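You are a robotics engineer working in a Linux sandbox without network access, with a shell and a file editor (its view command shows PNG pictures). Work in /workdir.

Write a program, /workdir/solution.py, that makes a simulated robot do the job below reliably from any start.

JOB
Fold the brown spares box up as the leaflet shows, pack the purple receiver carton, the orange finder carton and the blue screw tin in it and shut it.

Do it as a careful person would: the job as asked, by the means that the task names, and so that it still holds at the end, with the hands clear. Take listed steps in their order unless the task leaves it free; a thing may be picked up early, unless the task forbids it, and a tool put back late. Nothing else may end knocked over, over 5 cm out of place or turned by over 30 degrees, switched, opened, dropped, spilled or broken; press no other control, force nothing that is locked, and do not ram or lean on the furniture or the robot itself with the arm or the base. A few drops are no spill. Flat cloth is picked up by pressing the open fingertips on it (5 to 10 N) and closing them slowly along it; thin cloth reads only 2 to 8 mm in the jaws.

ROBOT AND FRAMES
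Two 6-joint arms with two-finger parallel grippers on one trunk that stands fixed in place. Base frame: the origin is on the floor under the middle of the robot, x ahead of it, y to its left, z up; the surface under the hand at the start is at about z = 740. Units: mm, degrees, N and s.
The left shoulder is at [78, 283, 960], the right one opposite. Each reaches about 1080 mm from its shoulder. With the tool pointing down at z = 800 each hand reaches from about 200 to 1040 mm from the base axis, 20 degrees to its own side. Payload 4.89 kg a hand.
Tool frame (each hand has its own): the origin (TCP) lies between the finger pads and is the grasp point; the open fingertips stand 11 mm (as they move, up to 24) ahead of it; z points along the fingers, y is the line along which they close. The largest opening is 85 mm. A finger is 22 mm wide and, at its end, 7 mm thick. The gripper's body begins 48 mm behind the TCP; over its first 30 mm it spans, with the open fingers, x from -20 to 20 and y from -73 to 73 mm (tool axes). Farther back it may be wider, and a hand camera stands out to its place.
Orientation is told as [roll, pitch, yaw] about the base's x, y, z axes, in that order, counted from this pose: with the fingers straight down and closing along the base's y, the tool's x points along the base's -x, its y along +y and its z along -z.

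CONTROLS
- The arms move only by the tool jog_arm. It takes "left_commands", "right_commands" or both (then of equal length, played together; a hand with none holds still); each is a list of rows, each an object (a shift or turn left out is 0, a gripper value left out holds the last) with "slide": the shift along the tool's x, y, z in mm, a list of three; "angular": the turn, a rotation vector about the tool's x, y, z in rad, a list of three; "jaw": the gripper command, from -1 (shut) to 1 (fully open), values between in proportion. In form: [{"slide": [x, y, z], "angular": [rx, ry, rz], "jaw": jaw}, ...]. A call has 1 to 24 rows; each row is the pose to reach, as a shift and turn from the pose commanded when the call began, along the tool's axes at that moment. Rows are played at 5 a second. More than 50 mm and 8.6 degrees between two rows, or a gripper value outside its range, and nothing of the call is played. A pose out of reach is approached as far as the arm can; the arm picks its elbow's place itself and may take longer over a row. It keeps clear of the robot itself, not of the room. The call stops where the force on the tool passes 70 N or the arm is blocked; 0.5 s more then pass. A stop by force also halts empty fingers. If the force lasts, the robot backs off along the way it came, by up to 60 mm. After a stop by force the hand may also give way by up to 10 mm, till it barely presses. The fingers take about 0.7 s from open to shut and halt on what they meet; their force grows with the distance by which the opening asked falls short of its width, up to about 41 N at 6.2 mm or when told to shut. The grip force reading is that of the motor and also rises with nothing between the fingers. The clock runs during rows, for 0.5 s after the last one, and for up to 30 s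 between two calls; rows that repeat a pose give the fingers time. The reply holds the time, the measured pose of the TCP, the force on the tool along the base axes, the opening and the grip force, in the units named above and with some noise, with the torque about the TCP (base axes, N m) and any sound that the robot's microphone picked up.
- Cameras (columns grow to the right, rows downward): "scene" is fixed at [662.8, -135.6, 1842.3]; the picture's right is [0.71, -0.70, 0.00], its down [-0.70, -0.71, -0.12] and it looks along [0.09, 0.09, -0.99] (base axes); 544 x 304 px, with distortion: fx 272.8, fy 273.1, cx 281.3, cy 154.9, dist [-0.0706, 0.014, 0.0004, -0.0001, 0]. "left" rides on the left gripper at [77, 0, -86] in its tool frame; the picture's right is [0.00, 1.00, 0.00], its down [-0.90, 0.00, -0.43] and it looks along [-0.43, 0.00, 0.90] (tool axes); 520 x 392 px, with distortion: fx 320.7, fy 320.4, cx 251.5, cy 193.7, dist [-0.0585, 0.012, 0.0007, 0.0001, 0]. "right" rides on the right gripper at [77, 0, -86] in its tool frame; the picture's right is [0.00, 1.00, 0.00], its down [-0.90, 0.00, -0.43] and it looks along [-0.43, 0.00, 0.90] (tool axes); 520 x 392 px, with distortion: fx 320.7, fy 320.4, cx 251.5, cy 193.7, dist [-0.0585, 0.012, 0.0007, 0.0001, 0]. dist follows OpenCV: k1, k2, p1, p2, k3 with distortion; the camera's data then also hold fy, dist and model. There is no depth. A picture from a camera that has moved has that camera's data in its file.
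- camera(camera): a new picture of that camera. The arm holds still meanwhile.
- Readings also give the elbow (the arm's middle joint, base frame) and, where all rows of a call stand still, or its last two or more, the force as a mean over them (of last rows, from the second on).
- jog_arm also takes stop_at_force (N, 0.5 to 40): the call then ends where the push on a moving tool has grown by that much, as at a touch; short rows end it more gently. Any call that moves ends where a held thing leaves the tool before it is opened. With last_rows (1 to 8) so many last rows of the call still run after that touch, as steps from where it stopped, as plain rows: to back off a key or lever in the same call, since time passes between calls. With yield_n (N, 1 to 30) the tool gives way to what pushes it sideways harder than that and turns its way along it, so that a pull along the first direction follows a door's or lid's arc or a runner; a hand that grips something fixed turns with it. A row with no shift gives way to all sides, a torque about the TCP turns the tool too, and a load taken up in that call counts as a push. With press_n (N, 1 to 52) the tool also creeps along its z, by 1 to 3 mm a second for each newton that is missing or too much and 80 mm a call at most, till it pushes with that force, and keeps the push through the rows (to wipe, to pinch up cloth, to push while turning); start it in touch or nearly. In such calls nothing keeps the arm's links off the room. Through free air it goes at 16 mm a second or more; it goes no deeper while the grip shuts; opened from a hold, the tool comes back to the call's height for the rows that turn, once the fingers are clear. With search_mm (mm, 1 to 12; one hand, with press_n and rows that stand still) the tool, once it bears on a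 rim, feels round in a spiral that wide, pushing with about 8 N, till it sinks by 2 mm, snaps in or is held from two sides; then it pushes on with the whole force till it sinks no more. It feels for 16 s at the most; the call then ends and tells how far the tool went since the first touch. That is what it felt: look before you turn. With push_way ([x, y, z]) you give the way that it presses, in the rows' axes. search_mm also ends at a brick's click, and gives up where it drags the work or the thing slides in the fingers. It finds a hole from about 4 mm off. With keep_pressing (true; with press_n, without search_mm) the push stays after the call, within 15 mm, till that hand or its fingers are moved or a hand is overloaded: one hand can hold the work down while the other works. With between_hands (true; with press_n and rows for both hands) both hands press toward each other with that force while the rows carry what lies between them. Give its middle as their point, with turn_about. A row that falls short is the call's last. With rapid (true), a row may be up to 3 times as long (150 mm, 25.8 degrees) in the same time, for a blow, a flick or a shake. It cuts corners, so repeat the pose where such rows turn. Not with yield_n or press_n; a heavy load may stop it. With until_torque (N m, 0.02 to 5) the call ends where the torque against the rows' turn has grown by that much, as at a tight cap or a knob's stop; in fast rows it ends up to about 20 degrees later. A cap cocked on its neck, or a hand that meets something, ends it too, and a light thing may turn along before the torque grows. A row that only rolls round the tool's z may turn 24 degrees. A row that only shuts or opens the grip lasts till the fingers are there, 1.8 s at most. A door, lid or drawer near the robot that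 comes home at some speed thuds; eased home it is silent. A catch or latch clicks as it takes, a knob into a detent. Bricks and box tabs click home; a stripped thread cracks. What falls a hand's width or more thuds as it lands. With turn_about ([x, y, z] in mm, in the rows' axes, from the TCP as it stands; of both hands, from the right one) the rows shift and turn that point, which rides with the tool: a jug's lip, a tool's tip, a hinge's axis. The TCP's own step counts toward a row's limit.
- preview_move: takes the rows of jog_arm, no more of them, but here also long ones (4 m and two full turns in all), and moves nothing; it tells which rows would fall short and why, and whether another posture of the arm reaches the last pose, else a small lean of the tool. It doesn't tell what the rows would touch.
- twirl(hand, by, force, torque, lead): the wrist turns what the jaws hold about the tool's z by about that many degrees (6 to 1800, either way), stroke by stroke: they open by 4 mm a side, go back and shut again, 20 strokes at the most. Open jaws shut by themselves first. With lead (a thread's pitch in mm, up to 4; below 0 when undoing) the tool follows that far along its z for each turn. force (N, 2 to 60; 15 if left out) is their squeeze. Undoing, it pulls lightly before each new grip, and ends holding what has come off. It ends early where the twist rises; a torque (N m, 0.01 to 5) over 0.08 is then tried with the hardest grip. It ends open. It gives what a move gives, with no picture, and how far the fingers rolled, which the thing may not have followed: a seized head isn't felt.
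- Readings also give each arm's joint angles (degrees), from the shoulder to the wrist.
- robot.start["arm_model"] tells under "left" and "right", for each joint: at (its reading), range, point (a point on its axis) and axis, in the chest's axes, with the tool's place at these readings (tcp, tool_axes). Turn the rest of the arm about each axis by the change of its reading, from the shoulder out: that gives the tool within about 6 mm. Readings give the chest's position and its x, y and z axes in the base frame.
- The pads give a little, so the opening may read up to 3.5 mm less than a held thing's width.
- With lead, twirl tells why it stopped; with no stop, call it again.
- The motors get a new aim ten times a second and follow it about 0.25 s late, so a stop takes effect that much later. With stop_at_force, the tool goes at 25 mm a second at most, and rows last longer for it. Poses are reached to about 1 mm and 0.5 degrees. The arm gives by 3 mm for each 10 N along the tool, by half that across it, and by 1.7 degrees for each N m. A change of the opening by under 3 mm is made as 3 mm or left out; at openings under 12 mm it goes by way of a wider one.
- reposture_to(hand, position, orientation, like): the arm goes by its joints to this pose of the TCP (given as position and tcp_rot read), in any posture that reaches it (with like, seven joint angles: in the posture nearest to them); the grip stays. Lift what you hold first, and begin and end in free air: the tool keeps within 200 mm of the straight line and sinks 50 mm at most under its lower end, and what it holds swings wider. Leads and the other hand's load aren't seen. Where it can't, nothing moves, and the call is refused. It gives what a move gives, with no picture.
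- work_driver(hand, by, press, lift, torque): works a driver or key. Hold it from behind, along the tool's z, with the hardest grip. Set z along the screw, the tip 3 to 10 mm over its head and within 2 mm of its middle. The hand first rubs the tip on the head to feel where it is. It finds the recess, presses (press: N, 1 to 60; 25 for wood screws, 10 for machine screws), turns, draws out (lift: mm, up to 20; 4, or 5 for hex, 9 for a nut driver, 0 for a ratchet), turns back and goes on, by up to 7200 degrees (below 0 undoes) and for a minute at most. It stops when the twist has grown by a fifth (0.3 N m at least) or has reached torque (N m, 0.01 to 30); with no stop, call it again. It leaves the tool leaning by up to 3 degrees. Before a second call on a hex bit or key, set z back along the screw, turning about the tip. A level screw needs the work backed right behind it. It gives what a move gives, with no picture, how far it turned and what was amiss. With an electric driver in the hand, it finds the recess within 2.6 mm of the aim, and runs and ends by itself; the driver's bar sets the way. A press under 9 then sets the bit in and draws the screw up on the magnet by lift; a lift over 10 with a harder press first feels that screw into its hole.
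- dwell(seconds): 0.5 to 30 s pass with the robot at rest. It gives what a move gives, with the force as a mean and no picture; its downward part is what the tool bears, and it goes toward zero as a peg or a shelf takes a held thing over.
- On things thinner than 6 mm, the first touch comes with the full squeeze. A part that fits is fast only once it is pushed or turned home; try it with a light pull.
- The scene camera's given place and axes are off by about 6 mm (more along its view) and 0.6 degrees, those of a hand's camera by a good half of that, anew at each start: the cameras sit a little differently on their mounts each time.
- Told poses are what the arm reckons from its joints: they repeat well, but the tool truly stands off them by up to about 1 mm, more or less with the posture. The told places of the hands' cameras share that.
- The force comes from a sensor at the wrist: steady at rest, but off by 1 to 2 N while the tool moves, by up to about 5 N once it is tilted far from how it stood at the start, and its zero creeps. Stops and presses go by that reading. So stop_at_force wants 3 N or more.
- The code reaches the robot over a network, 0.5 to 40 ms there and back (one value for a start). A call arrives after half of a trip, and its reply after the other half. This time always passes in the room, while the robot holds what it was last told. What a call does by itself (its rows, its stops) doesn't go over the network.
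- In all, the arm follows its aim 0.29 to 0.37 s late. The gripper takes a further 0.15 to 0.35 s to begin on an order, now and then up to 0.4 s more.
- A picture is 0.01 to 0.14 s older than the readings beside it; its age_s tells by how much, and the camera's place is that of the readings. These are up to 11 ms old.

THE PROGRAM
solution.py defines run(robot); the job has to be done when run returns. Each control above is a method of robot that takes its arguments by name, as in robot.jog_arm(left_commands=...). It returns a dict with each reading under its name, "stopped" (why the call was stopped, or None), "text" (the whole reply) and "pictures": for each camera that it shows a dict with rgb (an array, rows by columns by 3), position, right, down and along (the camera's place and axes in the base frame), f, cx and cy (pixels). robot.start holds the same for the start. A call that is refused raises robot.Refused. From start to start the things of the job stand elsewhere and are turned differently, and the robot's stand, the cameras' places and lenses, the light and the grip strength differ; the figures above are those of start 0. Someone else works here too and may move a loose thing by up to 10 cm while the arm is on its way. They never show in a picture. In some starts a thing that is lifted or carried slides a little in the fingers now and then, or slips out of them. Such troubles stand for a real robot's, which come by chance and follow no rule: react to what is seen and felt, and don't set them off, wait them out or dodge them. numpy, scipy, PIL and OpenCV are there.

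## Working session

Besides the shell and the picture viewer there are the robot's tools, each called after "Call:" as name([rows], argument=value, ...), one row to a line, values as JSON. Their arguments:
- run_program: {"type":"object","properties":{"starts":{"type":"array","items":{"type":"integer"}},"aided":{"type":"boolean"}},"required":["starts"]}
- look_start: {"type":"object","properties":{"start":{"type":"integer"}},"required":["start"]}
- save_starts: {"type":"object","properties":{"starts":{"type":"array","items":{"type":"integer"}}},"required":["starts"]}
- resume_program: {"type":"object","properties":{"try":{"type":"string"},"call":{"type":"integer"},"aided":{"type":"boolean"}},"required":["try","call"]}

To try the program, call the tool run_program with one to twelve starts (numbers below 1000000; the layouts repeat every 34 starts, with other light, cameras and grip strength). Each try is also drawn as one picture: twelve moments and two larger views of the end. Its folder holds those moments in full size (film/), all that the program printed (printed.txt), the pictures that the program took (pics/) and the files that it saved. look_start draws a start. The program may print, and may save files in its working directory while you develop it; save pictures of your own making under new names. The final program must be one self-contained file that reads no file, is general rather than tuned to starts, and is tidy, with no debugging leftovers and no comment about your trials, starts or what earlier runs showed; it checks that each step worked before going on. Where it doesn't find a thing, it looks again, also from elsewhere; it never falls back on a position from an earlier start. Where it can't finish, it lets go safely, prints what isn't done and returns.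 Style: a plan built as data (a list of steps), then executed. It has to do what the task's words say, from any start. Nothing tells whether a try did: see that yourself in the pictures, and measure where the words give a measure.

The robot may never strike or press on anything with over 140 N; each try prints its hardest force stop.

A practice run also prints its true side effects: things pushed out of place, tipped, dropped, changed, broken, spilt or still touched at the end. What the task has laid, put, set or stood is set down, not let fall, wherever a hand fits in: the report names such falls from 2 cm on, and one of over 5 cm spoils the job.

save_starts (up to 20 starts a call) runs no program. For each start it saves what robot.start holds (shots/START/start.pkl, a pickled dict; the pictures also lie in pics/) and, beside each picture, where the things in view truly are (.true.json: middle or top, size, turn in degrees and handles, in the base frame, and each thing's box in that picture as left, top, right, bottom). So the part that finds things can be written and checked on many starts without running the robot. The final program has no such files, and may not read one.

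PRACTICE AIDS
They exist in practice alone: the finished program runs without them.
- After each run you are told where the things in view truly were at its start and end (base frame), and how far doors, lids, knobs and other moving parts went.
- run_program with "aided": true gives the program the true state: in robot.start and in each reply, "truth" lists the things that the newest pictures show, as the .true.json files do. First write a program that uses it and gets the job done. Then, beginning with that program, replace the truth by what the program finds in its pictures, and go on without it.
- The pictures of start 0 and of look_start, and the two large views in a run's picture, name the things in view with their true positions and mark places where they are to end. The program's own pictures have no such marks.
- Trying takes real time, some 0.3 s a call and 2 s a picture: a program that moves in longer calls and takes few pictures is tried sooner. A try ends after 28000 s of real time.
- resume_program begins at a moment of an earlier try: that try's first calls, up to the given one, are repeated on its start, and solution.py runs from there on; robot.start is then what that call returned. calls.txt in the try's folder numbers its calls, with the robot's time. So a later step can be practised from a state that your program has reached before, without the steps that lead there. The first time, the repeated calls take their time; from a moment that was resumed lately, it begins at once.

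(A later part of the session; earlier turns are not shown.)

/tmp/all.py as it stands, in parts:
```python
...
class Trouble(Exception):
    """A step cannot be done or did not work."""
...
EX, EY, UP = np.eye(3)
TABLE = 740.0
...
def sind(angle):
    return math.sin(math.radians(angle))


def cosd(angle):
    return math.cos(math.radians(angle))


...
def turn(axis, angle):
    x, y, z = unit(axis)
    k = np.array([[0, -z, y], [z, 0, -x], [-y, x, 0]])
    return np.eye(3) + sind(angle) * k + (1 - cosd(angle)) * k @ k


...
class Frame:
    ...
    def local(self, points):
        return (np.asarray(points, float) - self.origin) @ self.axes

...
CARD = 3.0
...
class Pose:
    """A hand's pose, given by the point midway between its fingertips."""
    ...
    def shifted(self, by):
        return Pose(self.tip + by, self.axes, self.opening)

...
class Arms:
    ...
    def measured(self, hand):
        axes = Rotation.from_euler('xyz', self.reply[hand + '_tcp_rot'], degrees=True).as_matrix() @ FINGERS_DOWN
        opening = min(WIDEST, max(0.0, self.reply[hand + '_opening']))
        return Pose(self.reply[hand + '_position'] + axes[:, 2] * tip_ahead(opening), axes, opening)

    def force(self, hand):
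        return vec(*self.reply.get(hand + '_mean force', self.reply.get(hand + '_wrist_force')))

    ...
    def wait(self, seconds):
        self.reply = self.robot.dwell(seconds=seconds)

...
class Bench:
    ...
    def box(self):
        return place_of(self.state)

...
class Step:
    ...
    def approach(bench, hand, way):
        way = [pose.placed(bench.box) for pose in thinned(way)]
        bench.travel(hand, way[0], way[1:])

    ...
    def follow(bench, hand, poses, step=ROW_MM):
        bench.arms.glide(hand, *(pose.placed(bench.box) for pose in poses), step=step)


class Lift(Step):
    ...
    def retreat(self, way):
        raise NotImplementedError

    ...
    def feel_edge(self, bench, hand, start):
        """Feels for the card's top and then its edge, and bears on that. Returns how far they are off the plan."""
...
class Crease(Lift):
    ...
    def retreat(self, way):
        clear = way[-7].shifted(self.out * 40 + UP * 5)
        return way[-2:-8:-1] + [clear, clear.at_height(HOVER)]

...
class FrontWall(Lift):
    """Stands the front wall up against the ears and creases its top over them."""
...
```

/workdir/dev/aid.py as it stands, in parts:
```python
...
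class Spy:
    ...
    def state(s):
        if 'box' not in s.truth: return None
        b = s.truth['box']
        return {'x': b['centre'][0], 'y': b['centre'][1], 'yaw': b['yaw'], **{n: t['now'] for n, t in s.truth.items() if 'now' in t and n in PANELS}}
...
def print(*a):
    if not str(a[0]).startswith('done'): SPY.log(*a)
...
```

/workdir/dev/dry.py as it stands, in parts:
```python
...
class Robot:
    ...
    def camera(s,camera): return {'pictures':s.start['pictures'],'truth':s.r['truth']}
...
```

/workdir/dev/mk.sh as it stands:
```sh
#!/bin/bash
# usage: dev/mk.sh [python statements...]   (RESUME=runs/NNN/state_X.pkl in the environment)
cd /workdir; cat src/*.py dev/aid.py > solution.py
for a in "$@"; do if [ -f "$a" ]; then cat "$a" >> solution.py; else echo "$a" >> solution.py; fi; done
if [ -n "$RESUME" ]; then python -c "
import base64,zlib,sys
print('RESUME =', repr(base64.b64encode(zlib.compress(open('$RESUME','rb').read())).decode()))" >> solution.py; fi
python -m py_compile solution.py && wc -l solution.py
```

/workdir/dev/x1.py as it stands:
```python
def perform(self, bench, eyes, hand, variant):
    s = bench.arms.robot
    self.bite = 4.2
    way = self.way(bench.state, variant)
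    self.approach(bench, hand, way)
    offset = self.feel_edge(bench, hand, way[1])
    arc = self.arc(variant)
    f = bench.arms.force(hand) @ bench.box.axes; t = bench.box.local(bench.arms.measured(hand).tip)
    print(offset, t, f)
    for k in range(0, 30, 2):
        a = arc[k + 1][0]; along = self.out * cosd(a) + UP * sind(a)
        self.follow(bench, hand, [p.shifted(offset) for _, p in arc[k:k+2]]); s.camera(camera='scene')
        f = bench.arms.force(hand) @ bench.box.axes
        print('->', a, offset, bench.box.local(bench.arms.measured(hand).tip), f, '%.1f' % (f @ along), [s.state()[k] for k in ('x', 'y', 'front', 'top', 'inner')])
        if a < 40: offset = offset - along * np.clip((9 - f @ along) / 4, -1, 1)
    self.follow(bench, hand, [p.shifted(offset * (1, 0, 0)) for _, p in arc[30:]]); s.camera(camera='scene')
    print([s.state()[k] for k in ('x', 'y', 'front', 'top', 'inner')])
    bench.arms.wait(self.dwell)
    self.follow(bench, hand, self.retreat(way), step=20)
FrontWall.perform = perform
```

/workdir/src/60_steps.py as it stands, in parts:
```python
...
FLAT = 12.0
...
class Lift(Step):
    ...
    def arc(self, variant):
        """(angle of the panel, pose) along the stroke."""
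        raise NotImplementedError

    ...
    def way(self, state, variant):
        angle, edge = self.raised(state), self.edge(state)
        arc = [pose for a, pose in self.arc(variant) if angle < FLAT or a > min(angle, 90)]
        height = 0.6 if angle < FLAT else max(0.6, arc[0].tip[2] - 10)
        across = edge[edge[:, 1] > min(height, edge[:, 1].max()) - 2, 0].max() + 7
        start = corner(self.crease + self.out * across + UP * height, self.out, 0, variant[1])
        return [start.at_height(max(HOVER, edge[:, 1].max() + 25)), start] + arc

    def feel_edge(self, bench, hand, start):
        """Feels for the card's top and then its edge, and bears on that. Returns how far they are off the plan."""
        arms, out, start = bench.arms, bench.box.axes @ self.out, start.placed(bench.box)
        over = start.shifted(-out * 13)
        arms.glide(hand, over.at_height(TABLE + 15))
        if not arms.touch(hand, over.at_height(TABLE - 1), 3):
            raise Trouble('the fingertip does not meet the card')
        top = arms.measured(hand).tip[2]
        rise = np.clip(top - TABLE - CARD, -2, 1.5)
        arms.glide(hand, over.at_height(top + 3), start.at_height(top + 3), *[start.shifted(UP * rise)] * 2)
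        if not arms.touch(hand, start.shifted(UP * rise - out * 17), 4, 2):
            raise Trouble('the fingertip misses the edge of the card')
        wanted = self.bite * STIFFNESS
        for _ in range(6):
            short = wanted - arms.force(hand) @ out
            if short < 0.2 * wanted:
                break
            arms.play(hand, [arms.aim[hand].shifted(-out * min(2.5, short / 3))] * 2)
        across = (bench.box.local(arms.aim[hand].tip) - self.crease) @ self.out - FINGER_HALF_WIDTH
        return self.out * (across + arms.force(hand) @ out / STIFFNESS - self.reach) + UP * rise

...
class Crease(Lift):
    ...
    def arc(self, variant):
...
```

Call:
resume_program(try="042_start19", call=153, aided=true)

```text
start 19: the program ran to its end; ended at 447 s after 101 calls; force stops 0; side effects: none; picture: runs/048_start19/film.png
truly, at the start (base frame, mm): brown spares box middle [778.0, 56.0, 741.0], turned 178.0 degrees; purple receiver carton middle [867.0, 408.0, 749.0], turned 27.0 degrees; brown spares box inside top [778.0, 54.0, 743.0], turned 178.0 degrees; orange finder carton middle [685.0, 304.0, 749.0], turned 140.0 degrees; blue screw tin middle [878.0, -311.0, 749.0], turned 46.0 degrees; brown spares box right lid wing middle [672.0, -140.0, 741.0], turned to 0.0 degrees (shut 90.0, open 0.0); brown spares box right back ear middle [665.0, -41.0, 741.0], turned to 0.0 degrees (shut 90.0, open 0.0); brown spares box lid middle [772.0, -140.0, 741.0], turned to 0.0 degrees (shut 90.0, open 0.0); brown spares box right side middle [668.0, 59.0, 741.0], turned to 0.0 degrees (shut 90.0, open 0.0); brown spares box back wall middle [775.0, -45.0, 741.0], turned to -0.0 degrees (shut 90.0, open 0.0); brown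 spares box lid flap middle [769.0, -231.0, 741.0], turned to 0.0 degrees (shut 90.0, open 0.0); brown spares box right front ear middle [671.0, 162.0, 741.0], turned to -0.0 degrees (shut 90.0, open 0.0); brown spares box inner wall middle [783.0, 211.0, 741.0], turned to 0.0 degrees (shut 90.0, open 0.0); brown spares box left lid wing middle [872.0, -147.0, 741.0], turned to 0.0 degrees (shut 90.0, open 0.0)
truly, at the end (base frame, mm): brown spares box middle [743.0, 53.0, 742.0], turned -179.0 degrees; purple receiver carton middle [867.0, 408.0, 749.0], turned 27.0 degrees; brown spares box inside top [744.0, 52.0, 743.0], turned -179.0 degrees; orange finder carton middle [685.0, 304.0, 749.0], turned 140.0 degrees; blue screw tin middle [878.0, -311.0, 749.0], turned 46.0 degrees; brown spares box left back ear middle [806.0, -23.0, 767.0], turned to 81.1 degrees (shut 90.0, open 0.0); brown spares box right back ear middle [685.0, -24.0, 766.0], turned to 82.9 degrees (shut 90.0, open 0.0); brown spares box back wall middle [745.0, -47.0, 742.0], turned to -0.0 degrees (shut 90.0, open 0.0); brown spares box left side middle [832.0, 55.0, 766.0], turned to 86.0 degrees (shut 90.0, open 0.0); brown spares box right side middle [657.0, 52.0, 766.0], turned to 89.9 degrees (shut 90.0, open 0.0); brown spares box left front ear middle [802.0, 133.0, 767.0], turned to 78.8 degrees (shut 90.0, open 0.0); brown spares box right front ear middle [685.0, 131.0, 766.0], turned to 80.6 degrees (shut 90.0, open 0.0); brown spares box front wall middle [742.0, 154.0, 742.0], turned to 0.1 degrees (shut 90.0, open 0.0); brown spares box lid middle [746.0, -143.0, 742.0], turned to 0.0 degrees (shut 90.0, open 0.0); brown spares box wall top middle [742.0, 182.0, 742.0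], turned to -0.1 degrees (shut 90.0, open 0.0); brown spares box left lid wing middle [847.0, -144.0, 742.0], turned to 0.0 degrees (shut 90.0, open 0.0)
truly, parts that move: brown spares box right lid wing turns from 90 (shut) to 0 (open) degrees: 0 at the start, 0 to 0 on the way, 0 at the end; brown spares box right back ear turns from 90 (shut) to 0 (open) degrees: 0 at the start, 0 to 82.9 on the way, 82.9 at the end; brown spares box lid turns from 90 (shut) to 0 (open) degrees: 0 at the start, 0 to 0 on the way, 0 at the end; brown spares box right side turns from 90 (shut) to 0 (open) degrees: 0 at the start, 0 to 89.9 on the way, 89.9 at the end; brown spares box back wall turns from 90 (shut) to 0 (open) degrees: -0 at the start, -0 to -0 on the way, -0 at the end; brown spares box lid flap turns from 90 (shut) to 0 (open) degrees: 0 at the start, 0 to 0 on the way, 0 at the end; brown spares box right front ear turns from 90 (shut) to 0 (open) degrees: -0 at the start, -0 to 80.6 on the way, 80.6 at the end; brown spares box inner wall turns from 90 (shut) to 0 (open) degrees: 0 at the start, 0 to 5.5 on the way, -0 at the end
```

```bash
cd /workdir; for d in $(ls -d runs/* | tail -1); do echo $d; cut -c1-200 $d/log.txt; done
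```

```text
runs/048_start19
[153 336s] stand the front wall up ('left', (0, 1), ((0, 35, 3.0), 42, 120, 1))
  see#0 l ok d=(-0.5 0.3 0.7) 0.2s 
[ 0.  -0.9  0.3] [   0.1 -188.3    1.3] [  0.9 -10.8   0.1]
-> 6 [ 0.  -0.9  0.3] [   0.1 -187.8    9.6] [ 0.2 -9.1 -0.3] 9.0 [746.0, 55.0, 2.9, 2.3, 1.9]
-> 12 [ 0.  -0.9  0.3] [  -0.1 -186.    20.6] [ 1.1 -9.3  0.4] 9.2 [746.0, 55.0, 6.0, 5.4, 4.8]
-> 18 [ 0.  -0.9  0.3] [  -0.1 -180.4   30.5] [ 0.8 -0.5  0.1] 0.5 [746.0, 55.0, 0.1, -0.2, 0.1]
-> 24 [ 0.  0. -0.] [   0.  -176.    40.2] [ 0.1 -0.6 -0.2] 0.5 [746.0, 55.0, 0.1, -0.2, 0.1]
-> 30 [ 0.   1.  -0.4] [  -0.1 -171.1   49.2] [ 0.1 -0.1 -0.8] -0.3 [746.0, 55.0, 0.1, -0.2, 0.1]
-> 36 [ 0.   1.8 -0.9] [  -0.6 -164.7   57.6] [-0.2 -0.2 -1.2] -0.5 [746.0, 55.0, 0.1, -0.2, 0.1]
-> 42 [ 0.   2.6 -1.5] [  -0.1 -157.6   64.9] [ 0.4 -0.8 -0.7] 0.1 [746.0, 55.0, 0.1, -0.2, 0.1]
-> 48 [ 0.   2.6 -1.5] [  -0.2 -150.4   71. ] [ 0.5 -0.5 -0.5] -0.0 [746.0, 55.0, 0.1, -0.2, 0.1]
-> 54 [ 0.   2.6 -1.5] [   0.3 -142.7   74.2] [ 0.4 -0.6  0. ] 0.4 [746.0, 55.0, 0.1, -0.2, 0.1]
-> 60 [ 0.   2.6 -1.5] [  -0.1 -134.7   76. ] [-0.1 -0.8 -1. ] -0.5 [746.0, 55.0, 0.1, -0.2, 0.1]
-> 66 [ 0.   2.6 -1.5] [  -0.7 -125.5   77.3] [ 0.3 -1.1 -0.5] -0.0 [746.0, 55.0, 0.1, -0.2, 0.1]
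-> 72 [ 0.   2.6 -1.5] [  -0.2 -116.4   77.6] [-0.  -0.7 -0.4] -0.2 [746.0, 55.0, 0.1, -0.2, 0.1]
-> 78 [ 0.   2.6 -1.5] [  -0.4 -106.7   76.7] [-0.2 -1.4  0.3] 0.6 [746.0, 55.0, 0.1, -0.2, 0.1]
-> 84 [ 0.   2.6 -1.5] [ -0.3 -96.6  75.4] [ 0.4 -1.6 -0.5] -0.3 [746.0, 55.0, 0.1, -0.2, 0.1]
-> 90 [ 0.   2.6 -1.5] [ -0.1 -86.7  72.2] [-0.2 -1.4 -1. ] -1.0 [746.0, 55.0, 0.1, -0.2, 0.1]
[746.0, 55.0, 0.1, -0.2, 0.1]
  see#1 l ok d=(-0.2 0.9 -0.2) front -6/0 top 34/-0 inner 8/0 0.7s BAD
  -> False front=0 top=-0 inner=0
[208 400s] stand the front wall up ('left', (0, 1), ((0, 35, 3.0), 42, 120, 1))
[0.  0.1 0.5] [   0.2 -187.7    1.2] [  0.7 -10.4   1.2]
-> 6 [0.  0.1 0.5] [   0.3 -187.3    9.6] [-0.4 -8.8 -0.9] 8.7 [747.0, 54.0, 2.7, 2.3, 1.9]
-> 12 [0.  0.1 0.5] [   0.4 -185.1   20.2] [ 1.1 -9.3  0.7] 9.3 [747.0, 54.0, 5.2, 6.0, 5.5]
-> 18 [0.  0.1 0.5] [   0.1 -179.3   30.4] [-0.4 -1.  -0.6] 0.8 [747.0, 54.0, 0.1, -0.1, -0.0]
-> 24 [0.  1.  0.2] [   0.4 -174.5   40.2] [ 0.6  0.1 -0.9] -0.4 [747.0, 54.0, 0.1, -0.1, -0.0]
-> 30 [ 0.   1.9 -0.2] [   0.2 -169.5   49.6] [-0.1 -1.  -1.2] 0.3 [747.0, 54.0, 0.1, -0.1, -0.0]
-> 36 [ 0.   2.8 -0.7] [  -0.3 -163.7   57.7] [-0.4 -0.3 -1.2] -0.5 [747.0, 54.0, 0.1, -0.1, -0.0]
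-> 42 [ 0.   3.6 -1.3] [  -0.6 -156.6   65.7] [-0.6 -1.4  0.3] 1.2 [747.0, 54.0, 0.1, -0.1, -0.0]
-> 48 [ 0.   3.6 -1.3] [  -0.2 -149.6   71.2] [-0.6 -1.6 -1. ] 0.3 [747.0, 54.0, 0.1, -0.1, -0.0]
-> 54 [ 0.   3.6 -1.3] [   0.3 -141.1   73.7] [ 0.3 -0.5 -0.5] -0.1 [747.0, 54.0, 0.1, -0.1, -0.0]
-> 60 [ 0.   3.6 -1.3] [  -0.4 -133.2   76.9] [-0.  -1.  -1.1] -0.5 [747.0, 54.0, 0.1, -0.1, -0.0]
-> 66 [ 0.   3.6 -1.3] [  -0.6 -124.    78.1] [-0.3 -1.  -0.7] -0.2 [747.0, 54.0, 0.1, -0.1, -0.0]
-> 72 [ 0.   3.6 -1.3] [  -0.3 -114.6   77.4] [ 0.1 -0.8  0.3] 0.5 [747.0, 54.0, 0.1, -0.1, -0.0]
-> 78 [ 0.   3.6 -1.3] [  -0.7 -105.5   77.5] [-0.2 -0.2 -0.6] -0.5 [747.0, 54.0, 0.1, -0.1, -0.0]
-> 84 [ 0.   3.6 -1.3] [ -0.4 -95.2  75.4] [ 0.3 -0.5 -0.7] -0.6 [747.0, 54.0, 0.1, -0.1, -0.0]
-> 90 [ 0.   3.6 -1.3] [ -0.5 -85.6  72.3] [ 0.1 -0.7 -0.7] -0.7 [747.0, 54.0, 0.1, -0.1, -0.0]
[747.0, 54.0, 0.1, -0.1, -0.0]
  see#2 l ok d=(-0.5 0.2 -0.0) front -3/0 top 18/-0 inner -11/-0 0.7s BAD
  -> False front=0 top=-0 inner=-0
Stopped: cannot stand the front wall up. Not done: stand the front wall up; roll the inner wall in; press the tabs home; fold the right wing up; fold the left wing up; fold the flap up; lift the lid o
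end: 254 calls 447s cpu 3s lbe=81 lfe=79 ls=86 rbe=83 rfe=81 rs=90
```

```bash
cd /workdir; python - <<'EOF'
s=open('src/60_steps.py').read()
s=s.replace("height = 0.6 if angle < FLAT else max(0.6, arc[0].tip[2] - 10)","height = 0 if angle < FLAT else max(1, arc[0].tip[2] - 10)")
s=s.replace("rise = np.clip(top - TABLE - CARD, -2, 1.5)","rise = np.clip(top - TABLE - CARD, -2, 1.5) - 0.6")
open('src/60_steps.py','w').write(s)
s=open('dev/x1.py').read()
s=s.replace("        if a < 40: offset = offset - along * np.clip((9 - f @ along) / 4, -1, 1)\n","        if a > 15 and a < 50 and f @ along < 1.5: raise Trouble('slip')\n").replace("self.bite = 4.2","self.bite = 4.0")
open('dev/x1.py','w').write(s)
EOF
RESUME=runs/042_start19/state_153.pkl dev/mk.sh "OVERRIDE=True; ATTEMPTS=2" dev/x1.py
```

```text
1900 solution.py
```

Call:
resume_program(try="042_start19", call=153, aided=true)

```text
start 19: the program ran to its end; ended at 430 s after 71 calls; force stops 0; side effects: none; picture: runs/049_start19/film.png
truly, at the start (base frame, mm): brown spares box middle [778.0, 56.0, 741.0], turned 178.0 degrees; purple receiver carton middle [867.0, 408.0, 749.0], turned 27.0 degrees; brown spares box inside top [778.0, 54.0, 743.0], turned 178.0 degrees; orange finder carton middle [685.0, 304.0, 749.0], turned 140.0 degrees; blue screw tin middle [878.0, -311.0, 749.0], turned 46.0 degrees; brown spares box right lid wing middle [672.0, -140.0, 741.0], turned to 0.0 degrees (shut 90.0, open 0.0); brown spares box right back ear middle [665.0, -41.0, 741.0], turned to 0.0 degrees (shut 90.0, open 0.0); brown spares box lid middle [772.0, -140.0, 741.0], turned to 0.0 degrees (shut 90.0, open 0.0); brown spares box right side middle [668.0, 59.0, 741.0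], turned to 0.0 degrees (shut 90.0, open 0.0); brown spares box back wall middle [775.0, -45.0, 741.0], turned to -0.0 degrees (shut 90.0, open 0.0); brown spares box lid flap middle [769.0, -231.0, 741.0], turned to 0.0 degrees (shut 90.0, open 0.0); brown spares box right front ear middle [671.0, 162.0, 741.0], turned to -0.0 degrees (shut 90.0, open 0.0); brown spares box inner wall middle [783.0, 211.0, 741.0], turned to 0.0 degrees (shut 90.0, open 0.0); brown spares box left lid wing middle [872.0, -147.0, 741.0], turned to 0.0 degrees (shut 90.0, open 0.0)
truly, at the end (base frame, mm): brown spares box middle [743.0, 52.0, 742.0], turned -179.0 degrees; purple receiver carton middle [867.0, 408.0, 749.0], turned 27.0 degrees; brown spares box inside top [743.0, 50.0, 743.0], turned -179.0 degrees; orange finder carton middle [685.0, 304.0, 749.0], turned 140.0 degrees; blue screw tin middle [878.0, -311.0, 749.0], turned 46.0 degrees; brown spares box right side middle [656.0, 51.0, 766.0], turned to 89.9 degrees (shut 90.0, open 0.0); brown spares box right front ear middle [684.0, 129.0, 766.0], turned to 80.6 degrees (shut 90.0, open 0.0); brown spares box right back ear middle [684.0, -26.0, 766.0], turned to 82.9 degrees (shut 90.0, open 0.0); brown spares box left front ear middle [801.0, 132.0, 767.0], turned to 78.8 degrees (shut 90.0, open 0.0); brown spares box left side middle [831.0, 53.0, 766.0], turned to 86.0 degrees (shut 90.0, open 0.0); brown spares box right lid wing middle [646.0, -149.0, 742.0], turned to 0.0 degrees (shut 90.0, open 0.0); brown spares box front wall middle [741.0, 153.0, 742.0], turned to 0.6 degrees (shut 90.0, open 0.0); brown spares box left back ear middle [805.0, -24.0, 767.0], turned to 81.1 degrees (shut 90.0, open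 0.0); brown spares box wall top middle [741.0, 180.0, 742.0], turned to -0.6 degrees (shut 90.0, open 0.0); brown spares box back wall middle [744.0, -49.0, 742.0], turned to -0.0 degrees (shut 90.0, open 0.0); brown spares box inner wall middle [740.0, 207.0, 742.0], turned to -0.6 degrees (shut 90.0, open 0.0)
truly, parts that move: brown spares box right lid wing turns from 90 (shut) to 0 (open) degrees: 0 at the start, 0 to 0 on the way, 0 at the end; brown spares box right back ear turns from 90 (shut) to 0 (open) degrees: 0 at the start, 0 to 82.9 on the way, 82.9 at the end; brown spares box lid turns from 90 (shut) to 0 (open) degrees: 0 at the start, -0.1 to 0 on the way, 0 at the end; brown spares box right side turns from 90 (shut) to 0 (open) degrees: 0 at the start, 0 to 89.9 on the way, 89.9 at the end; brown spares box back wall turns from 90 (shut) to 0 (open) degrees: -0 at the start, -0 to 0.1 on the way, -0 at the end; brown spares box lid flap turns from 90 (shut) to 0 (open) degrees: 0 at the start, 0 to 0 on the way, 0 at the end; brown spares box right front ear turns from 90 (shut) to 0 (open) degrees: -0 at the start, -0 to 80.6 on the way, 80.6 at the end; brown spares box inner wall turns from 90 (shut) to 0 (open) degrees: 0 at the start, -0.6 to 10.3 on the way, -0.6 at the end
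```

```bash
cd /workdir; for d in $(ls -d runs/* | tail -1); do echo $d; cut -c1-200 $d/log.txt; done
```

```text
runs/049_start19
[153 336s] stand the front wall up ('left', (0, 1), ((0, 35, 3.0), 42, 120, 1))
  see#0 l ok d=(-0.5 0.3 0.7) 0.2s 
[-0.  -1.7 -0.3] [   0.5 -188.6    0.5] [ 0.5 -9.4  2.3]
-> 6 [-0.  -1.7 -0.3] [   0.4 -188.1    8.2] [ 2.3 -9.7 -0.6] 9.6 [746.0, 55.0, 2.8, 1.7, 1.3]
-> 12 [-0.  -1.7 -0.3] [   0.2 -186.4   18. ] [ 3.2 -7.6 -0.2] 7.4 [746.0, 55.0, 5.6, 4.7, 4.1]
-> 18 [-0.  -1.7 -0.3] [   0.1 -183.3   29.3] [ 3.2 -7.6  0.6] 7.4 [746.0, 54.0, 8.7, 8.5, 7.7]
-> 24 [-0.  -1.7 -0.3] [  -0.2 -179.8   38.1] [ 0.  -6.5  0. ] 5.9 [746.0, 54.0, 12.3, 10.5, 9.4]
-> 30 [-0.  -1.7 -0.3] [  -0.2 -172.8   48. ] [ 0.4 -1.1 -0.9] 0.5 [746.0, 54.0, 0.8, -0.5, -0.2]
stand the front wall up: slip
  see#1 l ok d=(0.8 0.1 -0.2) front -0/1 top 8/-0 inner -10/-0 0.4s 
  -> False front=1 top=-0 inner=-0
[191 387s] stand the front wall up ('left', (0, 1), ((0, 35, 3.0), 42, 120, 1))
  see#2 l ok d=(0.3 1.1 -0.1) top 8/-0 inner -10/-0 0.2s 
[-0.  -1.2 -0.3] [   0.7 -189.     0.5] [ 0.9 -8.4  3.1]
-> 6 [-0.  -1.2 -0.3] [   0.6 -188.8    7.6] [ 0.9 -9.6 -0.8] 9.5 [745.0, 53.0, 2.8, 1.5, 1.1]
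-> 12 [-0.  -1.2 -0.3] [   0.6 -186.9   18.5] [  0.4 -10.1   0.2] 9.9 [745.0, 53.0, 5.2, 5.5, 5.0]
-> 18 [-0.  -1.2 -0.3] [   0.6 -183.9   29. ] [ 1.  -8.2  0.9] 8.1 [745.0, 53.0, 8.3, 8.7, 7.9]
-> 24 [-0.  -1.2 -0.3] [   0.4 -179.9   38.9] [ 0.1 -8.6  1.8] 8.6 [745.0, 53.0, 12.0, 11.4, 10.3]
-> 30 [-0.  -1.2 -0.3] [   0.2 -172.8   48.9] [ 0.2 -0.7 -0.4] 0.4 [745.0, 53.0, 0.7, -0.6, -0.6]
stand the front wall up: slip
  see#3 l ok d=(0.5 0.7 0.2) front -0/1 top 11/-1 inner -13/-1 0.4s BAD
  -> False front=1 top=-1 inner=-1
Stopped: cannot stand the front wall up. Not done: stand the front wall up; roll the inner wall in; press the tabs home; fold the right wing up; fold the left wing up; fold the flap up; lift the lid o
end: 224 calls 430s cpu 3s lbe=81 lfe=79 ls=86 rbe=83 rfe=81 rs=90
```

```bash
cd /workdir; cat > dev/x1.py <<'EOF'
def perform(self, bench, eyes, hand, variant):
    s = bench.arms.robot
    self.bite = 3.6
    way = self.way(bench.state, variant)
    self.approach(bench, hand, way)
    offset = self.feel_edge(bench, hand, way[1])
    arc = self.arc(variant)
    arc = [(a, Pose(p.tip, turn(EY, np.interp(a, (3, 12, 39, 60), (0, 14, 14, 0))) @ p.axes)) for a, p in arc]
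    f = bench.arms.force(hand) @ bench.box.axes; t = bench.box.local(bench.arms.measured(hand).tip)
    print(offset, t, f)
    for k in range(0, 30, 2):
        a = arc[k + 1][0]; along = self.out * cosd(a) + UP * sind(a)
        self.follow(bench, hand, [p.shifted(offset) for _, p in arc[k:k+2]]); s.camera(camera='scene')
        f = bench.arms.force(hand) @ bench.box.axes
        print('->', a, bench.box.local(bench.arms.measured(hand).tip), f, [s.state()[k] for k in ('x', 'y', 'front', 'top', 'inner')])
        if a > 15 and s.state()['front'] < 3: raise Trouble('slip')
    self.follow(bench, hand, [p.shifted(offset) for _, p in arc[30:]]); s.camera(camera='scene')
    print([s.state()[k] for k in ('x', 'y', 'front', 'top', 'inner')])
    bench.arms.wait(self.dwell)
    self.follow(bench, hand, self.retreat(way), step=20)
FrontWall.perform = perform
EOF
RESUME=runs/042_start19/state_153.pkl dev/mk.sh "OVERRIDE=True; ATTEMPTS=2" dev/x1.py
```

```text
1901 solution.py
```

Call:
resume_program(try="042_start19", call=153, aided=true)

```text
start 19: the program ran to its end; ended at 718 s after 242 calls; force stops 0; side effects: none; picture: runs/050_start19/film.png
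truly, at the start (base frame, mm): brown spares box middle [778.0, 56.0, 741.0], turned 178.0 degrees; purple receiver carton middle [867.0, 408.0, 749.0], turned 27.0 degrees; brown spares box inside top [778.0, 54.0, 743.0], turned 178.0 degrees; orange finder carton middle [685.0, 304.0, 749.0], turned 140.0 degrees; blue screw tin middle [878.0, -311.0, 749.0], turned 46.0 degrees; brown spares box right lid wing middle [672.0, -140.0, 741.0], turned to 0.0 degrees (shut 90.0, open 0.0); brown spares box right back ear middle [665.0, -41.0, 741.0], turned to 0.0 degrees (shut 90.0, open 0.0); brown spares box lid middle [772.0, -140.0, 741.0], turned to 0.0 degrees (shut 90.0, open 0.0); brown spares box right side middle [668.0, 59.0, 741.0], turned to 0.0 degrees (shut 90.0, open 0.0); brown spares box back wall middle [775.0, -45.0, 741.0], turned to -0.0 degrees (shut 90.0, open 0.0); brown spares box lid flap middle [769.0, -231.0, 741.0], turned to 0.0 degrees (shut 90.0, open 0.0); brown spares box right front ear middle [671.0, 162.0, 741.0], turned to -0.0 degrees (shut 90.0, open 0.0); brown spares box inner wall middle [783.0, 211.0, 741.0], turned to 0.0 degrees (shut 90.0, open 0.0); brown spares box left lid wing middle [872.0, -147.0, 741.0], turned to 0.0 degrees (shut 90.0, open 0.0)
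truly, at the end (base frame, mm): brown spares box middle [739.0, 93.0, 741.0], turned -178.0 degrees; purple receiver carton middle [867.0, 408.0, 749.0], turned 27.0 degrees; brown spares box inside top [739.0, 92.0, 743.0], turned -178.0 degrees; orange finder carton middle [685.0, 304.0, 749.0], turned 140.0 degrees; blue screw tin middle [878.0, -311.0, 749.0], turned 46.0 degrees; brown spares box wall top middle [736.0, 167.0, 789.0], turned to 93.9 degrees (shut 90.0, open 0.0); brown spares box inner wall middle [736.0, 163.0, 765.0], turned to 85.2 degrees (shut 90.0, open 0.0); brown spares box front wall middle [736.0, 170.0, 766.0], turned to 89.4 degrees (shut 90.0, open 0.0); brown spares box right side middle [653.0, 90.0, 766.0], turned to 89.7 degrees (shut 90.0, open 0.0); brown spares box left side middle [826.0, 97.0, 766.0], turned to 89.7 degrees (shut 90.0, open 0.0); brown spares box right back ear middle [683.0, 14.0, 766.0], turned to 82.6 degrees (shut 90.0, open 0.0); brown spares box left back ear middle [803.0, 19.0, 766.0], turned to 80.9 degrees (shut 90.0, open 0.0); brown spares box back wall middle [744.0, -7.0, 743.0], turned to 4.1 degrees (shut 90.0, open 0.0); brown spares box lid middle [748.0, -99.0, 769.0], turned to 15.3 degrees (shut 90.0, open 0.0); brown spares box right lid wing middle [666.0, -99.0, 787.0], turned to 89.9 degrees (shut 90.0, open 0.0); brown spares box left lid wing middle [827.0, -92.0, 787.0], turned to 97.9 degrees (shut 90.0, open 0.0)
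truly, parts that move: brown spares box right lid wing turns from 90 (shut) to 0 (open) degrees: 0 at the start, 0 to 165.5 on the way, 89.9 at the end; brown spares box right back ear turns from 90 (shut) to 0 (open) degrees: 0 at the start, 0 to 83.1 on the way, 82.6 at the end; brown spares box lid turns from 90 (shut) to 0 (open) degrees: 0 at the start, 0 to 55.6 on the way, 15.3 at the end; brown spares box right side turns from 90 (shut) to 0 (open) degrees: 0 at the start, 0 to 90.2 on the way, 89.7 at the end; brown spares box back wall turns from 90 (shut) to 0 (open) degrees: -0 at the start, -0.1 to 18.4 on the way, 4.1 at the end; brown spares box lid flap turns from 90 (shut) to 0 (open) degrees: 0 at the start, 0 to 110 on the way, 53.4 at the end; brown spares box right front ear turns from 90 (shut) to 0 (open) degrees: -0 at the start, -0 to 103.1 on the way, 89.6 at the end; brown spares box inner wall turns from 90 (shut) to 0 (open) degrees: 0 at the start, -2.3 to 109.6 on the way, 85.2 at the end
```

```bash
cd /workdir; for d in $(ls -d runs/* | tail -1); do echo $d; cut -c1-200 $d/log.txt; done
```

```text
runs/050_start19
[153 336s] stand the front wall up ('left', (0, 1), ((0, 35, 3.0), 42, 120, 1))
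  see#0 l ok d=(-0.4 0.2 0.6) 0.2s 
[-0.  -0.6 -0.2] [   0.1 -188.6    0.5] [-1.2 -9.1  3.4]
-> 6 [   0.3 -188.2    8.5] [ 0.1 -8.4 -0.8] [746.0, 55.0, 3.0, 1.6, 1.2]
-> 12 [   0.2 -186.2   19.2] [-1.1 -8.   0.4] [746.0, 55.0, 5.5, 5.1, 4.6]
-> 18 [   0.1 -183.6   29. ] [-0.6 -6.9 -0.1] [746.0, 55.0, 9.0, 7.8, 7.0]
-> 24 [   0.2 -179.7   38.8] [-0.9 -5.6  0.3] [746.0, 55.0, 12.8, 10.1, 9.0]
-> 30 [   0.3 -175.3   47.9] [-0.4 -6.2  0.8] [746.0, 55.0, 16.8, 12.0, 10.8]
-> 36 [   0.5 -169.2   57.8] [ 0.7 -5.8  0.8] [746.0, 55.0, 23.3, 12.1, 10.9]
-> 42 [   0.5 -162.7   66.1] [-1.  -4.8  1.4] [746.0, 55.0, 29.5, 12.1, 10.9]
-> 48 [   0.9 -155.9   73.4] [ 0.2 -5.9  2.6] [746.0, 55.0, 35.3, 12.1, 10.9]
-> 54 [   0.7 -148.5   77.3] [ 0.5 -6.6  4.3] [746.0, 54.0, 35.0, 18.4, 14.1]
-> 60 [   0.8 -137.8   77. ] [-0.  -0.1 -0.8] [746.0, 54.0, 12.0, 4.3, -1.3]
-> 66 [   0.1 -129.3   79. ] [-0.1 -0.8  0.5] [746.0, 54.0, 12.0, 4.3, -1.3]
-> 72 [   0.2 -119.6   78.8] [-0.1 -1.1  0.4] [746.0, 54.0, 12.0, 4.3, -1.3]
-> 78 [   0.3 -109.8   77.3] [ 0.3 -0.7  0.2] [746.0, 54.0, 12.0, 4.3, -1.3]
-> 84 [ -0.3 -99.5  76.3] [ 0.6 -0.7  0.4] [746.0, 54.0, 12.0, 4.3, -1.3]
-> 90 [  0.7 -90.   73.4] [ 0.5 -1.3 -0.8] [746.0, 54.0, 12.0, 4.3, -1.3]
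[746.0, 54.0, 12.0, 4.3, -1.3]
  see#1 l ok d=(-0.0 -0.3 -0.1) front 10/12 top 8/4 inner -2/-1 0.8s 
  -> False front=12 top=4 inner=-1
[210 400s] stand the front wall up ('left', (0, 1), ((0, 35, 3.0), 42, 120, 1))
[ 0.   0.9 -0.2] [   0.4 -186.9   15.9] [ 2.6 -8.2  0.1]
-> 6 [  -0.1 -187.6   10.1] [  1.8 -12.5   0.9] [747.0, 54.0, 4.4, 5.2, -0.8]
-> 12 [  -0.8 -185.5   21.4] [ -1.7 -11.1   1.8] [747.0, 54.0, 7.4, 9.0, 2.2]
-> 18 [  -0.9 -182.5   31.2] [ 0.3 -8.4  2.9] [747.0, 54.0, 11.8, 10.7, 3.6]
-> 24 [  -1.  -178.6   40.7] [-0.4 -7.2  2.5] [747.0, 54.0, 16.9, 11.6, 4.3]
-> 30 [  -0.9 -173.2   50.2] [ 0.6 -6.3  1.6] [747.0, 54.0, 21.2, 13.9, 6.1]
-> 36 [  -0.8 -166.9   58.9] [ 0.3 -4.6  0.9] [747.0, 54.0, 26.2, 15.3, 7.1]
-> 42 [  -0.7 -160.5   66.8] [-1.4 -3.2 -0.5] [747.0, 54.0, 31.8, 15.6, 7.3]
-> 48 [  -0.1 -153.1   73.1] [ 1.3 -2.7  0.2] [747.0, 54.0, 35.8, 17.6, 8.8]
-> 54 [  -0.4 -145.6   76.8] [ 0.6 -3.6  0.2] [747.0, 54.0, 40.1, 18.9, 9.8]
-> 60 [  -0.1 -137.    78.3] [ 0.6 -3.3  0.4] [747.0, 54.0, 46.5, 18.6, 9.6]
-> 66 [  -1.1 -127.7   79.2] [ 0.9 -2.4  0.1] [747.0, 54.0, 52.9, 18.2, 9.4]
-> 72 [  -0.6 -117.9   79.1] [-0.4 -2.  -0.2] [747.0, 54.0, 59.8, 17.2, 8.7]
-> 78 [  -0.6 -108.7   78.4] [ 0.9 -2.4  0. ] [747.0, 54.0, 66.6, 16.0, 7.6]
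-> 84 [ -0.4 -99.   77. ] [ 0.7 -2.4  0.3] [747.0, 54.0, 75.5, 13.9, 5.7]
-> 90 [ -0.6 -88.8  74.3] [ 0.2 -2.5  1.5] [747.0, 54.0, 84.5, 13.1, 4.9]
[747.0, 54.0, 91.3, 64.1, 23.6]
  see#2 l ok d=(-0.6 0.6 -0.2) front 49/52 top 55/42 inner -2/9 0.4s BAD
  -> True front=52 top=42 inner=9
[254 444s] roll the inner wall in ('left', (0, 1), ((0, 35, 3.0), 42, 120, 1))
  see#3 l ok d=(-0.3 0.5 -0.3) front 89/90 0.2s 
  -> True front=90 top=78 inner=101
[274 479s] press the tabs home ('left', (0, 1), None)
   ! [280] ['heard: click, click']
  see#4 l ok d=(0.3 -0.6 -0.1) front 89/89 0.2s 
  -> True front=89 top=94 inner=85
[287 500s] fold the flap up ('right', (0, 1), ((-30, 150, 3.0), 42, 270, 1))
  see#5 r ok d=(1.5 0.9 -0.1) 0.2s 
  see#6 r ok d=(1.4 1.0 -0.1) flap 59/58 0.2s 
  -> True flap=58
[310 538s] fold the right wing up ('right', (0, 1), ((-50, 170, 3.0), 42, 240, 1))
  see#7 r ok d=(1.5 1.3 -0.1) rfe 83/90 lfe 83/90 0.2s 
  see#8 r ok d=(1.9 0.9 0.0) rfe 82/90 rw 98/98 lfe 82/90 0.5s 
  -> True rw=98
[337 586s] fold the left wing up ('right', (0, -1), ((50, 170, 3.0), 42, 270, 1))
  see#9 r ok d=(1.3 1.4 0.0) rfe 82/90 lfe 82/90 0.2s 
  see#10 r ok d=(1.9 1.3 0.1) rfe 82/90 lfe 82/90 lw 99/98 0.5s 
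  -> True lw=98
[361 637s] lift the lid off the table ('right', (0, 30, 70, 1, 1), ((0, -73, 51), 42, 270, 1))
  see#11 r ok d=(0.9 1.3 -0.1) rfe 82/90 lfe 82/90 0.2s 
  see#12 r ok d=(2.0 0.7 -0.4) back 4/3 lid 23/22 rfe 83/90 lfe 82/90 0.3s 
  -> False back=3 lid=22
[382 683s] lift the lid off the table ('right', (0, 30, 70, 1, 1), ((0, -73, 51), 42, 270, 1))
  see#13 r ok d=(0.7 0.5 0.6) back 7/4 lid 12/15 rfe 82/90 lfe 81/90 0.6s 
  -> False back=4 lid=15
Stopped: cannot lift the lid off the table. Not done: lift the lid off the table; stand the back wall up; pack the purple receiver carton; pack the orange finder carton; pack the blue screw tin; shut 
end: 395 calls 718s cpu 10s back=4 flap=53 front=89 inner=85 lbe=81 lfe=90 ls=90 lw=98 lid=15 rbe=83 rfe=90 rs=90 rw=90 top=94
```

```bash
cd /workdir; awk '$1>=362 && $1<=383' runs/050_start19/trace.txt | cut -c1-190; sed -n 31,48p dev/lib2.py; grep -n "raising(" -B3 -A10 dev/e[6-9].py | cut -c1-220 | head -50
```

```text
362 639s L2 tip[ 50.2 178.9  14.2] F[-0.3 -1.  -0.1] op0.0/19  
363 640s L2 tip[ 50.4 178.8  89.9] F[0.1 0.2 0.4] op0.0/20  
364 642s L6 tip[ -0.2 -65.   89.9] F[ 0.6 -0.2  0.1] op0.0/19  
365 643s L1 tip[  0.  -64.7  64.2] F[-0.3 -0.7  0.7] op0.0/19  
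366 644s L3 tip[ -0.3 -64.9  58.2] F[-0.  -0.4  1.8] op0.0/14 stop_=4.0 STOP 
367 646s L8 tip[  0.1 -64.3  57.7] F[ 4.  -0.3 17.3] op0.0/14 press=20  front=90
368 647s L3 tip[  0.1 -64.8  57.7] F[ 0.2  1.1 19.4] op0.0/14 press=20 keep_=True  inner=84 top=95
369 650s L0 tip[  0.1 -64.7  57.7] F[ 0.9  0.3 20.9] op0.0/14 R5 tip[-32.2 126.8 199.5] F[-0.1  0.7  0.1] op0.0/18  
370 651s L0 tip[  0.1 -64.7  57.7] F[ 1.2 -0.2 21.1] op0.0/14 R1 tip[-32.1 126.7 199.7] F[-0.1  0.7  0.3] op0.0/17  
372 656s L0 tip[ -0.6 -63.7  57.7] F[ 0.9  0.1 18.9] op0.0/14 R16 tip[ 82.2 238.8  74. ] F[0.1 0.9 1.5] op30.0/0  
373 657s L0 tip[ -0.6 -63.7  57.7] F[ 0.9 -0.1 19.6] op0.0/14 R4 tip[ 82.4 203.6  13.8] F[0.4 0.7 1.4] op30.0/0  
374 659s L0 tip[ -0.6 -63.7  57.7] F[ 0.8 -0.2 19.1] op0.0/14 R4 tip[ 82.3 203.5  13.5] F[-0.6  0.1  1.5] op3.2/19  rw=90
375 663s L0 tip[  0.1 -62.6  39.9] F[ 0.8  4.9 10.4] op0.0/14 R13 tip[ 82.  107.8 126.7] F[-1.2 -0.9  0.1] op2.9/19  back=17 front=89 inner=85 lid=54 rw=89 top=94
376 674s L0 tip[ -0.2 -62.9  38.1] F[0.4 3.7 9.7] op0.0/14 R0 tip[ 82.1 107.4 126.3] F[-1.4 -1.3 -0.3] op2.9/19 secon=10  back=15 lid=56
377 675s L0 tip[  0.3 -62.6  37.2] F[0.8 2.9 7.3] op0.0/14 R6 tip[ 81.8 167.6  89.8] F[-2.  -5.6 -0.8] op3.2/18  back=1 lid=26
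378 678s L0 tip[  0.2 -64.1  34.5] F[-0.6 -1.   0.3] op0.0/20 R4 tip[ 81.8 169.7  89.7] F[-0.4 -0.2 -0.4] op30.0/0  lid=22 rw=90
379 679s L0 tip[  0.2 -64.   34.4] F[-0.1 -0.8 -0.2] op0.0/19 R2 tip[ 82.4 160.3 159.1] F[-0.5  0.1 -0.4] op30.0/0  back=3
380 682s L0 tip[  0.2 -64.1  34.4] F[-0.2 -0.8  0.1] op0.0/19 R13 tip[ 48.3  71.9 255.4] F[ 0.1 -0.3 -0.5] op0.0/19  
381 683s L0 tip[  0.2 -64.   34.4] F[-0.  -0.7  0.1] op0.0/19 R1 tip[ 48.4  71.9 255.4] F[-0.1 -0.2 -0.2] op0.0/20  
383 689s L0 tip[  0.3 -40.5  34.5] F[ 0.2 -0.5 -0.1] op0.0/20 R22 tip[ 82.  238.9  74. ] F[0.2 0.5 1.4] op28.9/0  flap=53 lid=20
def corner(point, out, lean, facing=1):
    return Pose(point + 11 * (out * cosd(lean) - UP * sind(lean)), leaning(facing * out, out, lean))
def raising(s, lean, by, facing):
    grip = Pose(vec(s * WING_X, 205, 14), leaning(facing * EY, EY, lean), 30)
    return [grip.shifted(-grip.axes[:, 2] * 70), grip] + [grip.opened(0).placed(panel_frames({'back': a})['back']) for a in np.linspace(0, by, 14)]
def on_lid(d, lid): return panel_frames({'back': 90, 'lid': lid})['lid'](vec(0, LID_Y + d, 0))
def on_flap(s, lid, flap): return panel_frames({'back': 90, 'lid': lid, 'flap': flap})['flap'](vec(0, FLAP_Y + s, 0))
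def shutting(start, facing):
    poses = [corner(vec(0, WALL_Y + 225, 12), EY, 0, facing)] + [corner(vec(0, WALL_Y + 193 * cosd(a) + 1.5, 193 * sind(a) - 30), EY, 0, facing) for a in np.linspace(14, 90, 8)]
    poses += [corner(on_lid(113, a), EY, max(0, a - 20) * 0.4, facing) for a in range(5, 71, 5)]
    return [poses[0].shifted(UP * 110)] + poses
dev/e7.py-11-    return b.box.local(a.aim[hand].tip) @ out - FINGER_HALF_WIDTH
dev/e7.py-12-def corner(y, z, lean, facing):
dev/e7.py-13-    return Pose(vec(0, WALL_Y + y + 11 * cosd(lean), z - 11 * sind(lean)), leaning(facing * EY, EY, lean))
dev/e7.py:14:def raising(reach, facing):
dev/e7.py-15-    poses = []
dev/e7.py-16-    for a in list(np.arange(2, 80, 4)) + [82, 86, 90, 95, 100, 105, 110]:
dev/e7.py-17-        r = reach - np.interp(a, (0, 35, 78, 95, 110), (0, 4.5, 6.5, 20, 30))
dev/e7.py-18-        poses.append(corner(r * cosd(a) + 1.5 * sind(a), 1.0 + r * sind(a) - 1.5 * cosd(a), 0, facing))
dev/e7.py-19-    return poses
dev/e7.py-20-def shutting(facing):
dev/e7.py-21-    poses = []
dev/e7.py-22-    for b, lean in ((35, 40), (45, 38), (55, 30), (65, 20), (75, 12), (85, 5)):
dev/e7.py-23-        poses.append(corner(48 * cosd(b) + 115 * cosd(b + 20) + 1.5, 1.5 + 48 * sind(b) + 115 * sind(b + 20), lean, facing))
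dev/e7.py-24-    poses += [corner(-115 * sind(a) + 1.5 * cosd(a), 49.5 + 115 * cosd(a) + 1.5 * sind(a), 0, facing) for a in range(25, 91, 5)]
dev/e7.py-25-    return poses
dev/e7.py-26-def run(robot):
dev/e7.py-27-    robot, b, a = start(robot); robot.only = ('lid', 'back'); a.lift_off('left', 30); a.lift_off('left', 50); robot.camera(camera='scene'); see(b)
dev/e7.py:28:    ways = [raising_stroke(5, f)[:2] + raising(LID_REACH, f) for f in (1, -1)]
dev/e7.py-29-    hand, k = b.begin(ways, [(x, -73) for x in (0, -30, 30)], [{}, {'back': 90, 'lid': 30}], 20); see(b)
dev/e7.py-30-    w = ways[k]; e = bite(b, hand, w[1], EY, 6); print('edge', e)
dev/e7.py:31:    w = raising(e - WALL_Y, 1 - 2 * k)
dev/e7.py-32-    do(b, hand, w, 'lift', every=3)
dev/e7.py-33-    a.wait(10); log(a, b.box, 'wait', hand)
dev/e7.py-34-    assert robot.folds()['back'] > 60
dev/e7.py-35-    s = shutting(1 - 2 * k)
dev/e7.py-36-    do(b, hand, w[-2:-6:-1] + [corner(60, 168, 0, 1 - 2 * k), corner(140, 160, 0, 1 - 2 * k)], 'back'); see(b)
dev/e7.py-37-    robot.camera(camera='scene'); a.wait(10);  log(a, b.box, 'wait', hand)
dev/e7.py-38-    do(b, hand, s[:1], 'again')
dev/e7.py-39-    do(b, hand, s[1:12], 'over', every=2)
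dev/e7.py-40-    h = OTHER[hand]; b.holding = None; P = a.aim[h]
dev/e7.py-41-    a.play(h, in_steps(P, [P.shifted(b.box.axes @ vec(0, -8, 12)), P.shifted(b.box.axes @ vec(0, -60, 50))], 10)); a.resume_from_readings(h); log(a, b.box, 'free', hand)
--
dev/e8.py-1-def corner(y, z, lean, facing):
dev/e8.py-2-    return Pose(vec(0, WALL_Y + y + 11 * cosd(lean), z - 11 * sind(lean)), leaning(facing * EY, EY, lean))
dev/e8.py:3:def raising(s, lean, by, facing):
dev/e8.py-4-    grip = Pose(vec(s * WING_X, 205, 14), leaning(facing * EY, EY, lean), 30)
dev/e8.py-5-    return [grip.shifted(-grip.axes[:, 2] * 70), grip] + [grip.opened(0).placed(panel_frames({'back': a})['back']) for a in np.linspace(0, by, 14)]
dev/e8.py-6-def shutting(start, facing):
dev/e8.py-7-    poses = [corner(193 * cosd(a) + 1.5, 193 * sind(a) - 30, 0, facing) for a in np.linspace(start - 8, 90, 9)]
dev/e8.py-8-    poses += [corner(-113 * sind(a) + 1.5 * cosd(a), 49.5 + 113 * cosd(a) + 1.5 * sind(a), 0, facing) for a in range(5, 91, 5)]
dev/e8.py-9-    return [poses[0].shifted(UP * 60)] + poses
dev/e8.py-10-def run(robot):
dev/e8.py-11-    robot, b, a = start(robot); robot.only = ('lid', 'back', 'wing'); a.lift_off('left', 30); a.lift_off('left', 50); robot.camera(camera='scene'); see(b)
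dev/e8.py-12-    opts = [(s, lean, by, f) for by, lean in ((88, 40), (88, 30), (75, 25), (60, 10)) for s in (1, -1) for f in (1, -1)]
dev/e8.py:13:    ways = [raising(*o) for o in opts]
dev/e8.py-14-    hand, k = b.begin(ways, [(x, -73) for x in (0, -30, 30)], [{}, {'back': 90, 'lid': 10}], 20); see(b); print(opts[k], hand)
dev/e8.py-15-    w = ways[k]
dev/e8.py-16-    do(b, hand, w[1:2], 'down'); do(b, hand, w[2:3] * 4, 'pinch')
dev/e8.py-17-    do(b, hand, w[3:], 'lift', every=4)
dev/e8.py-18-    a.wait(10); log(a, b.box, 'wait', hand)
```

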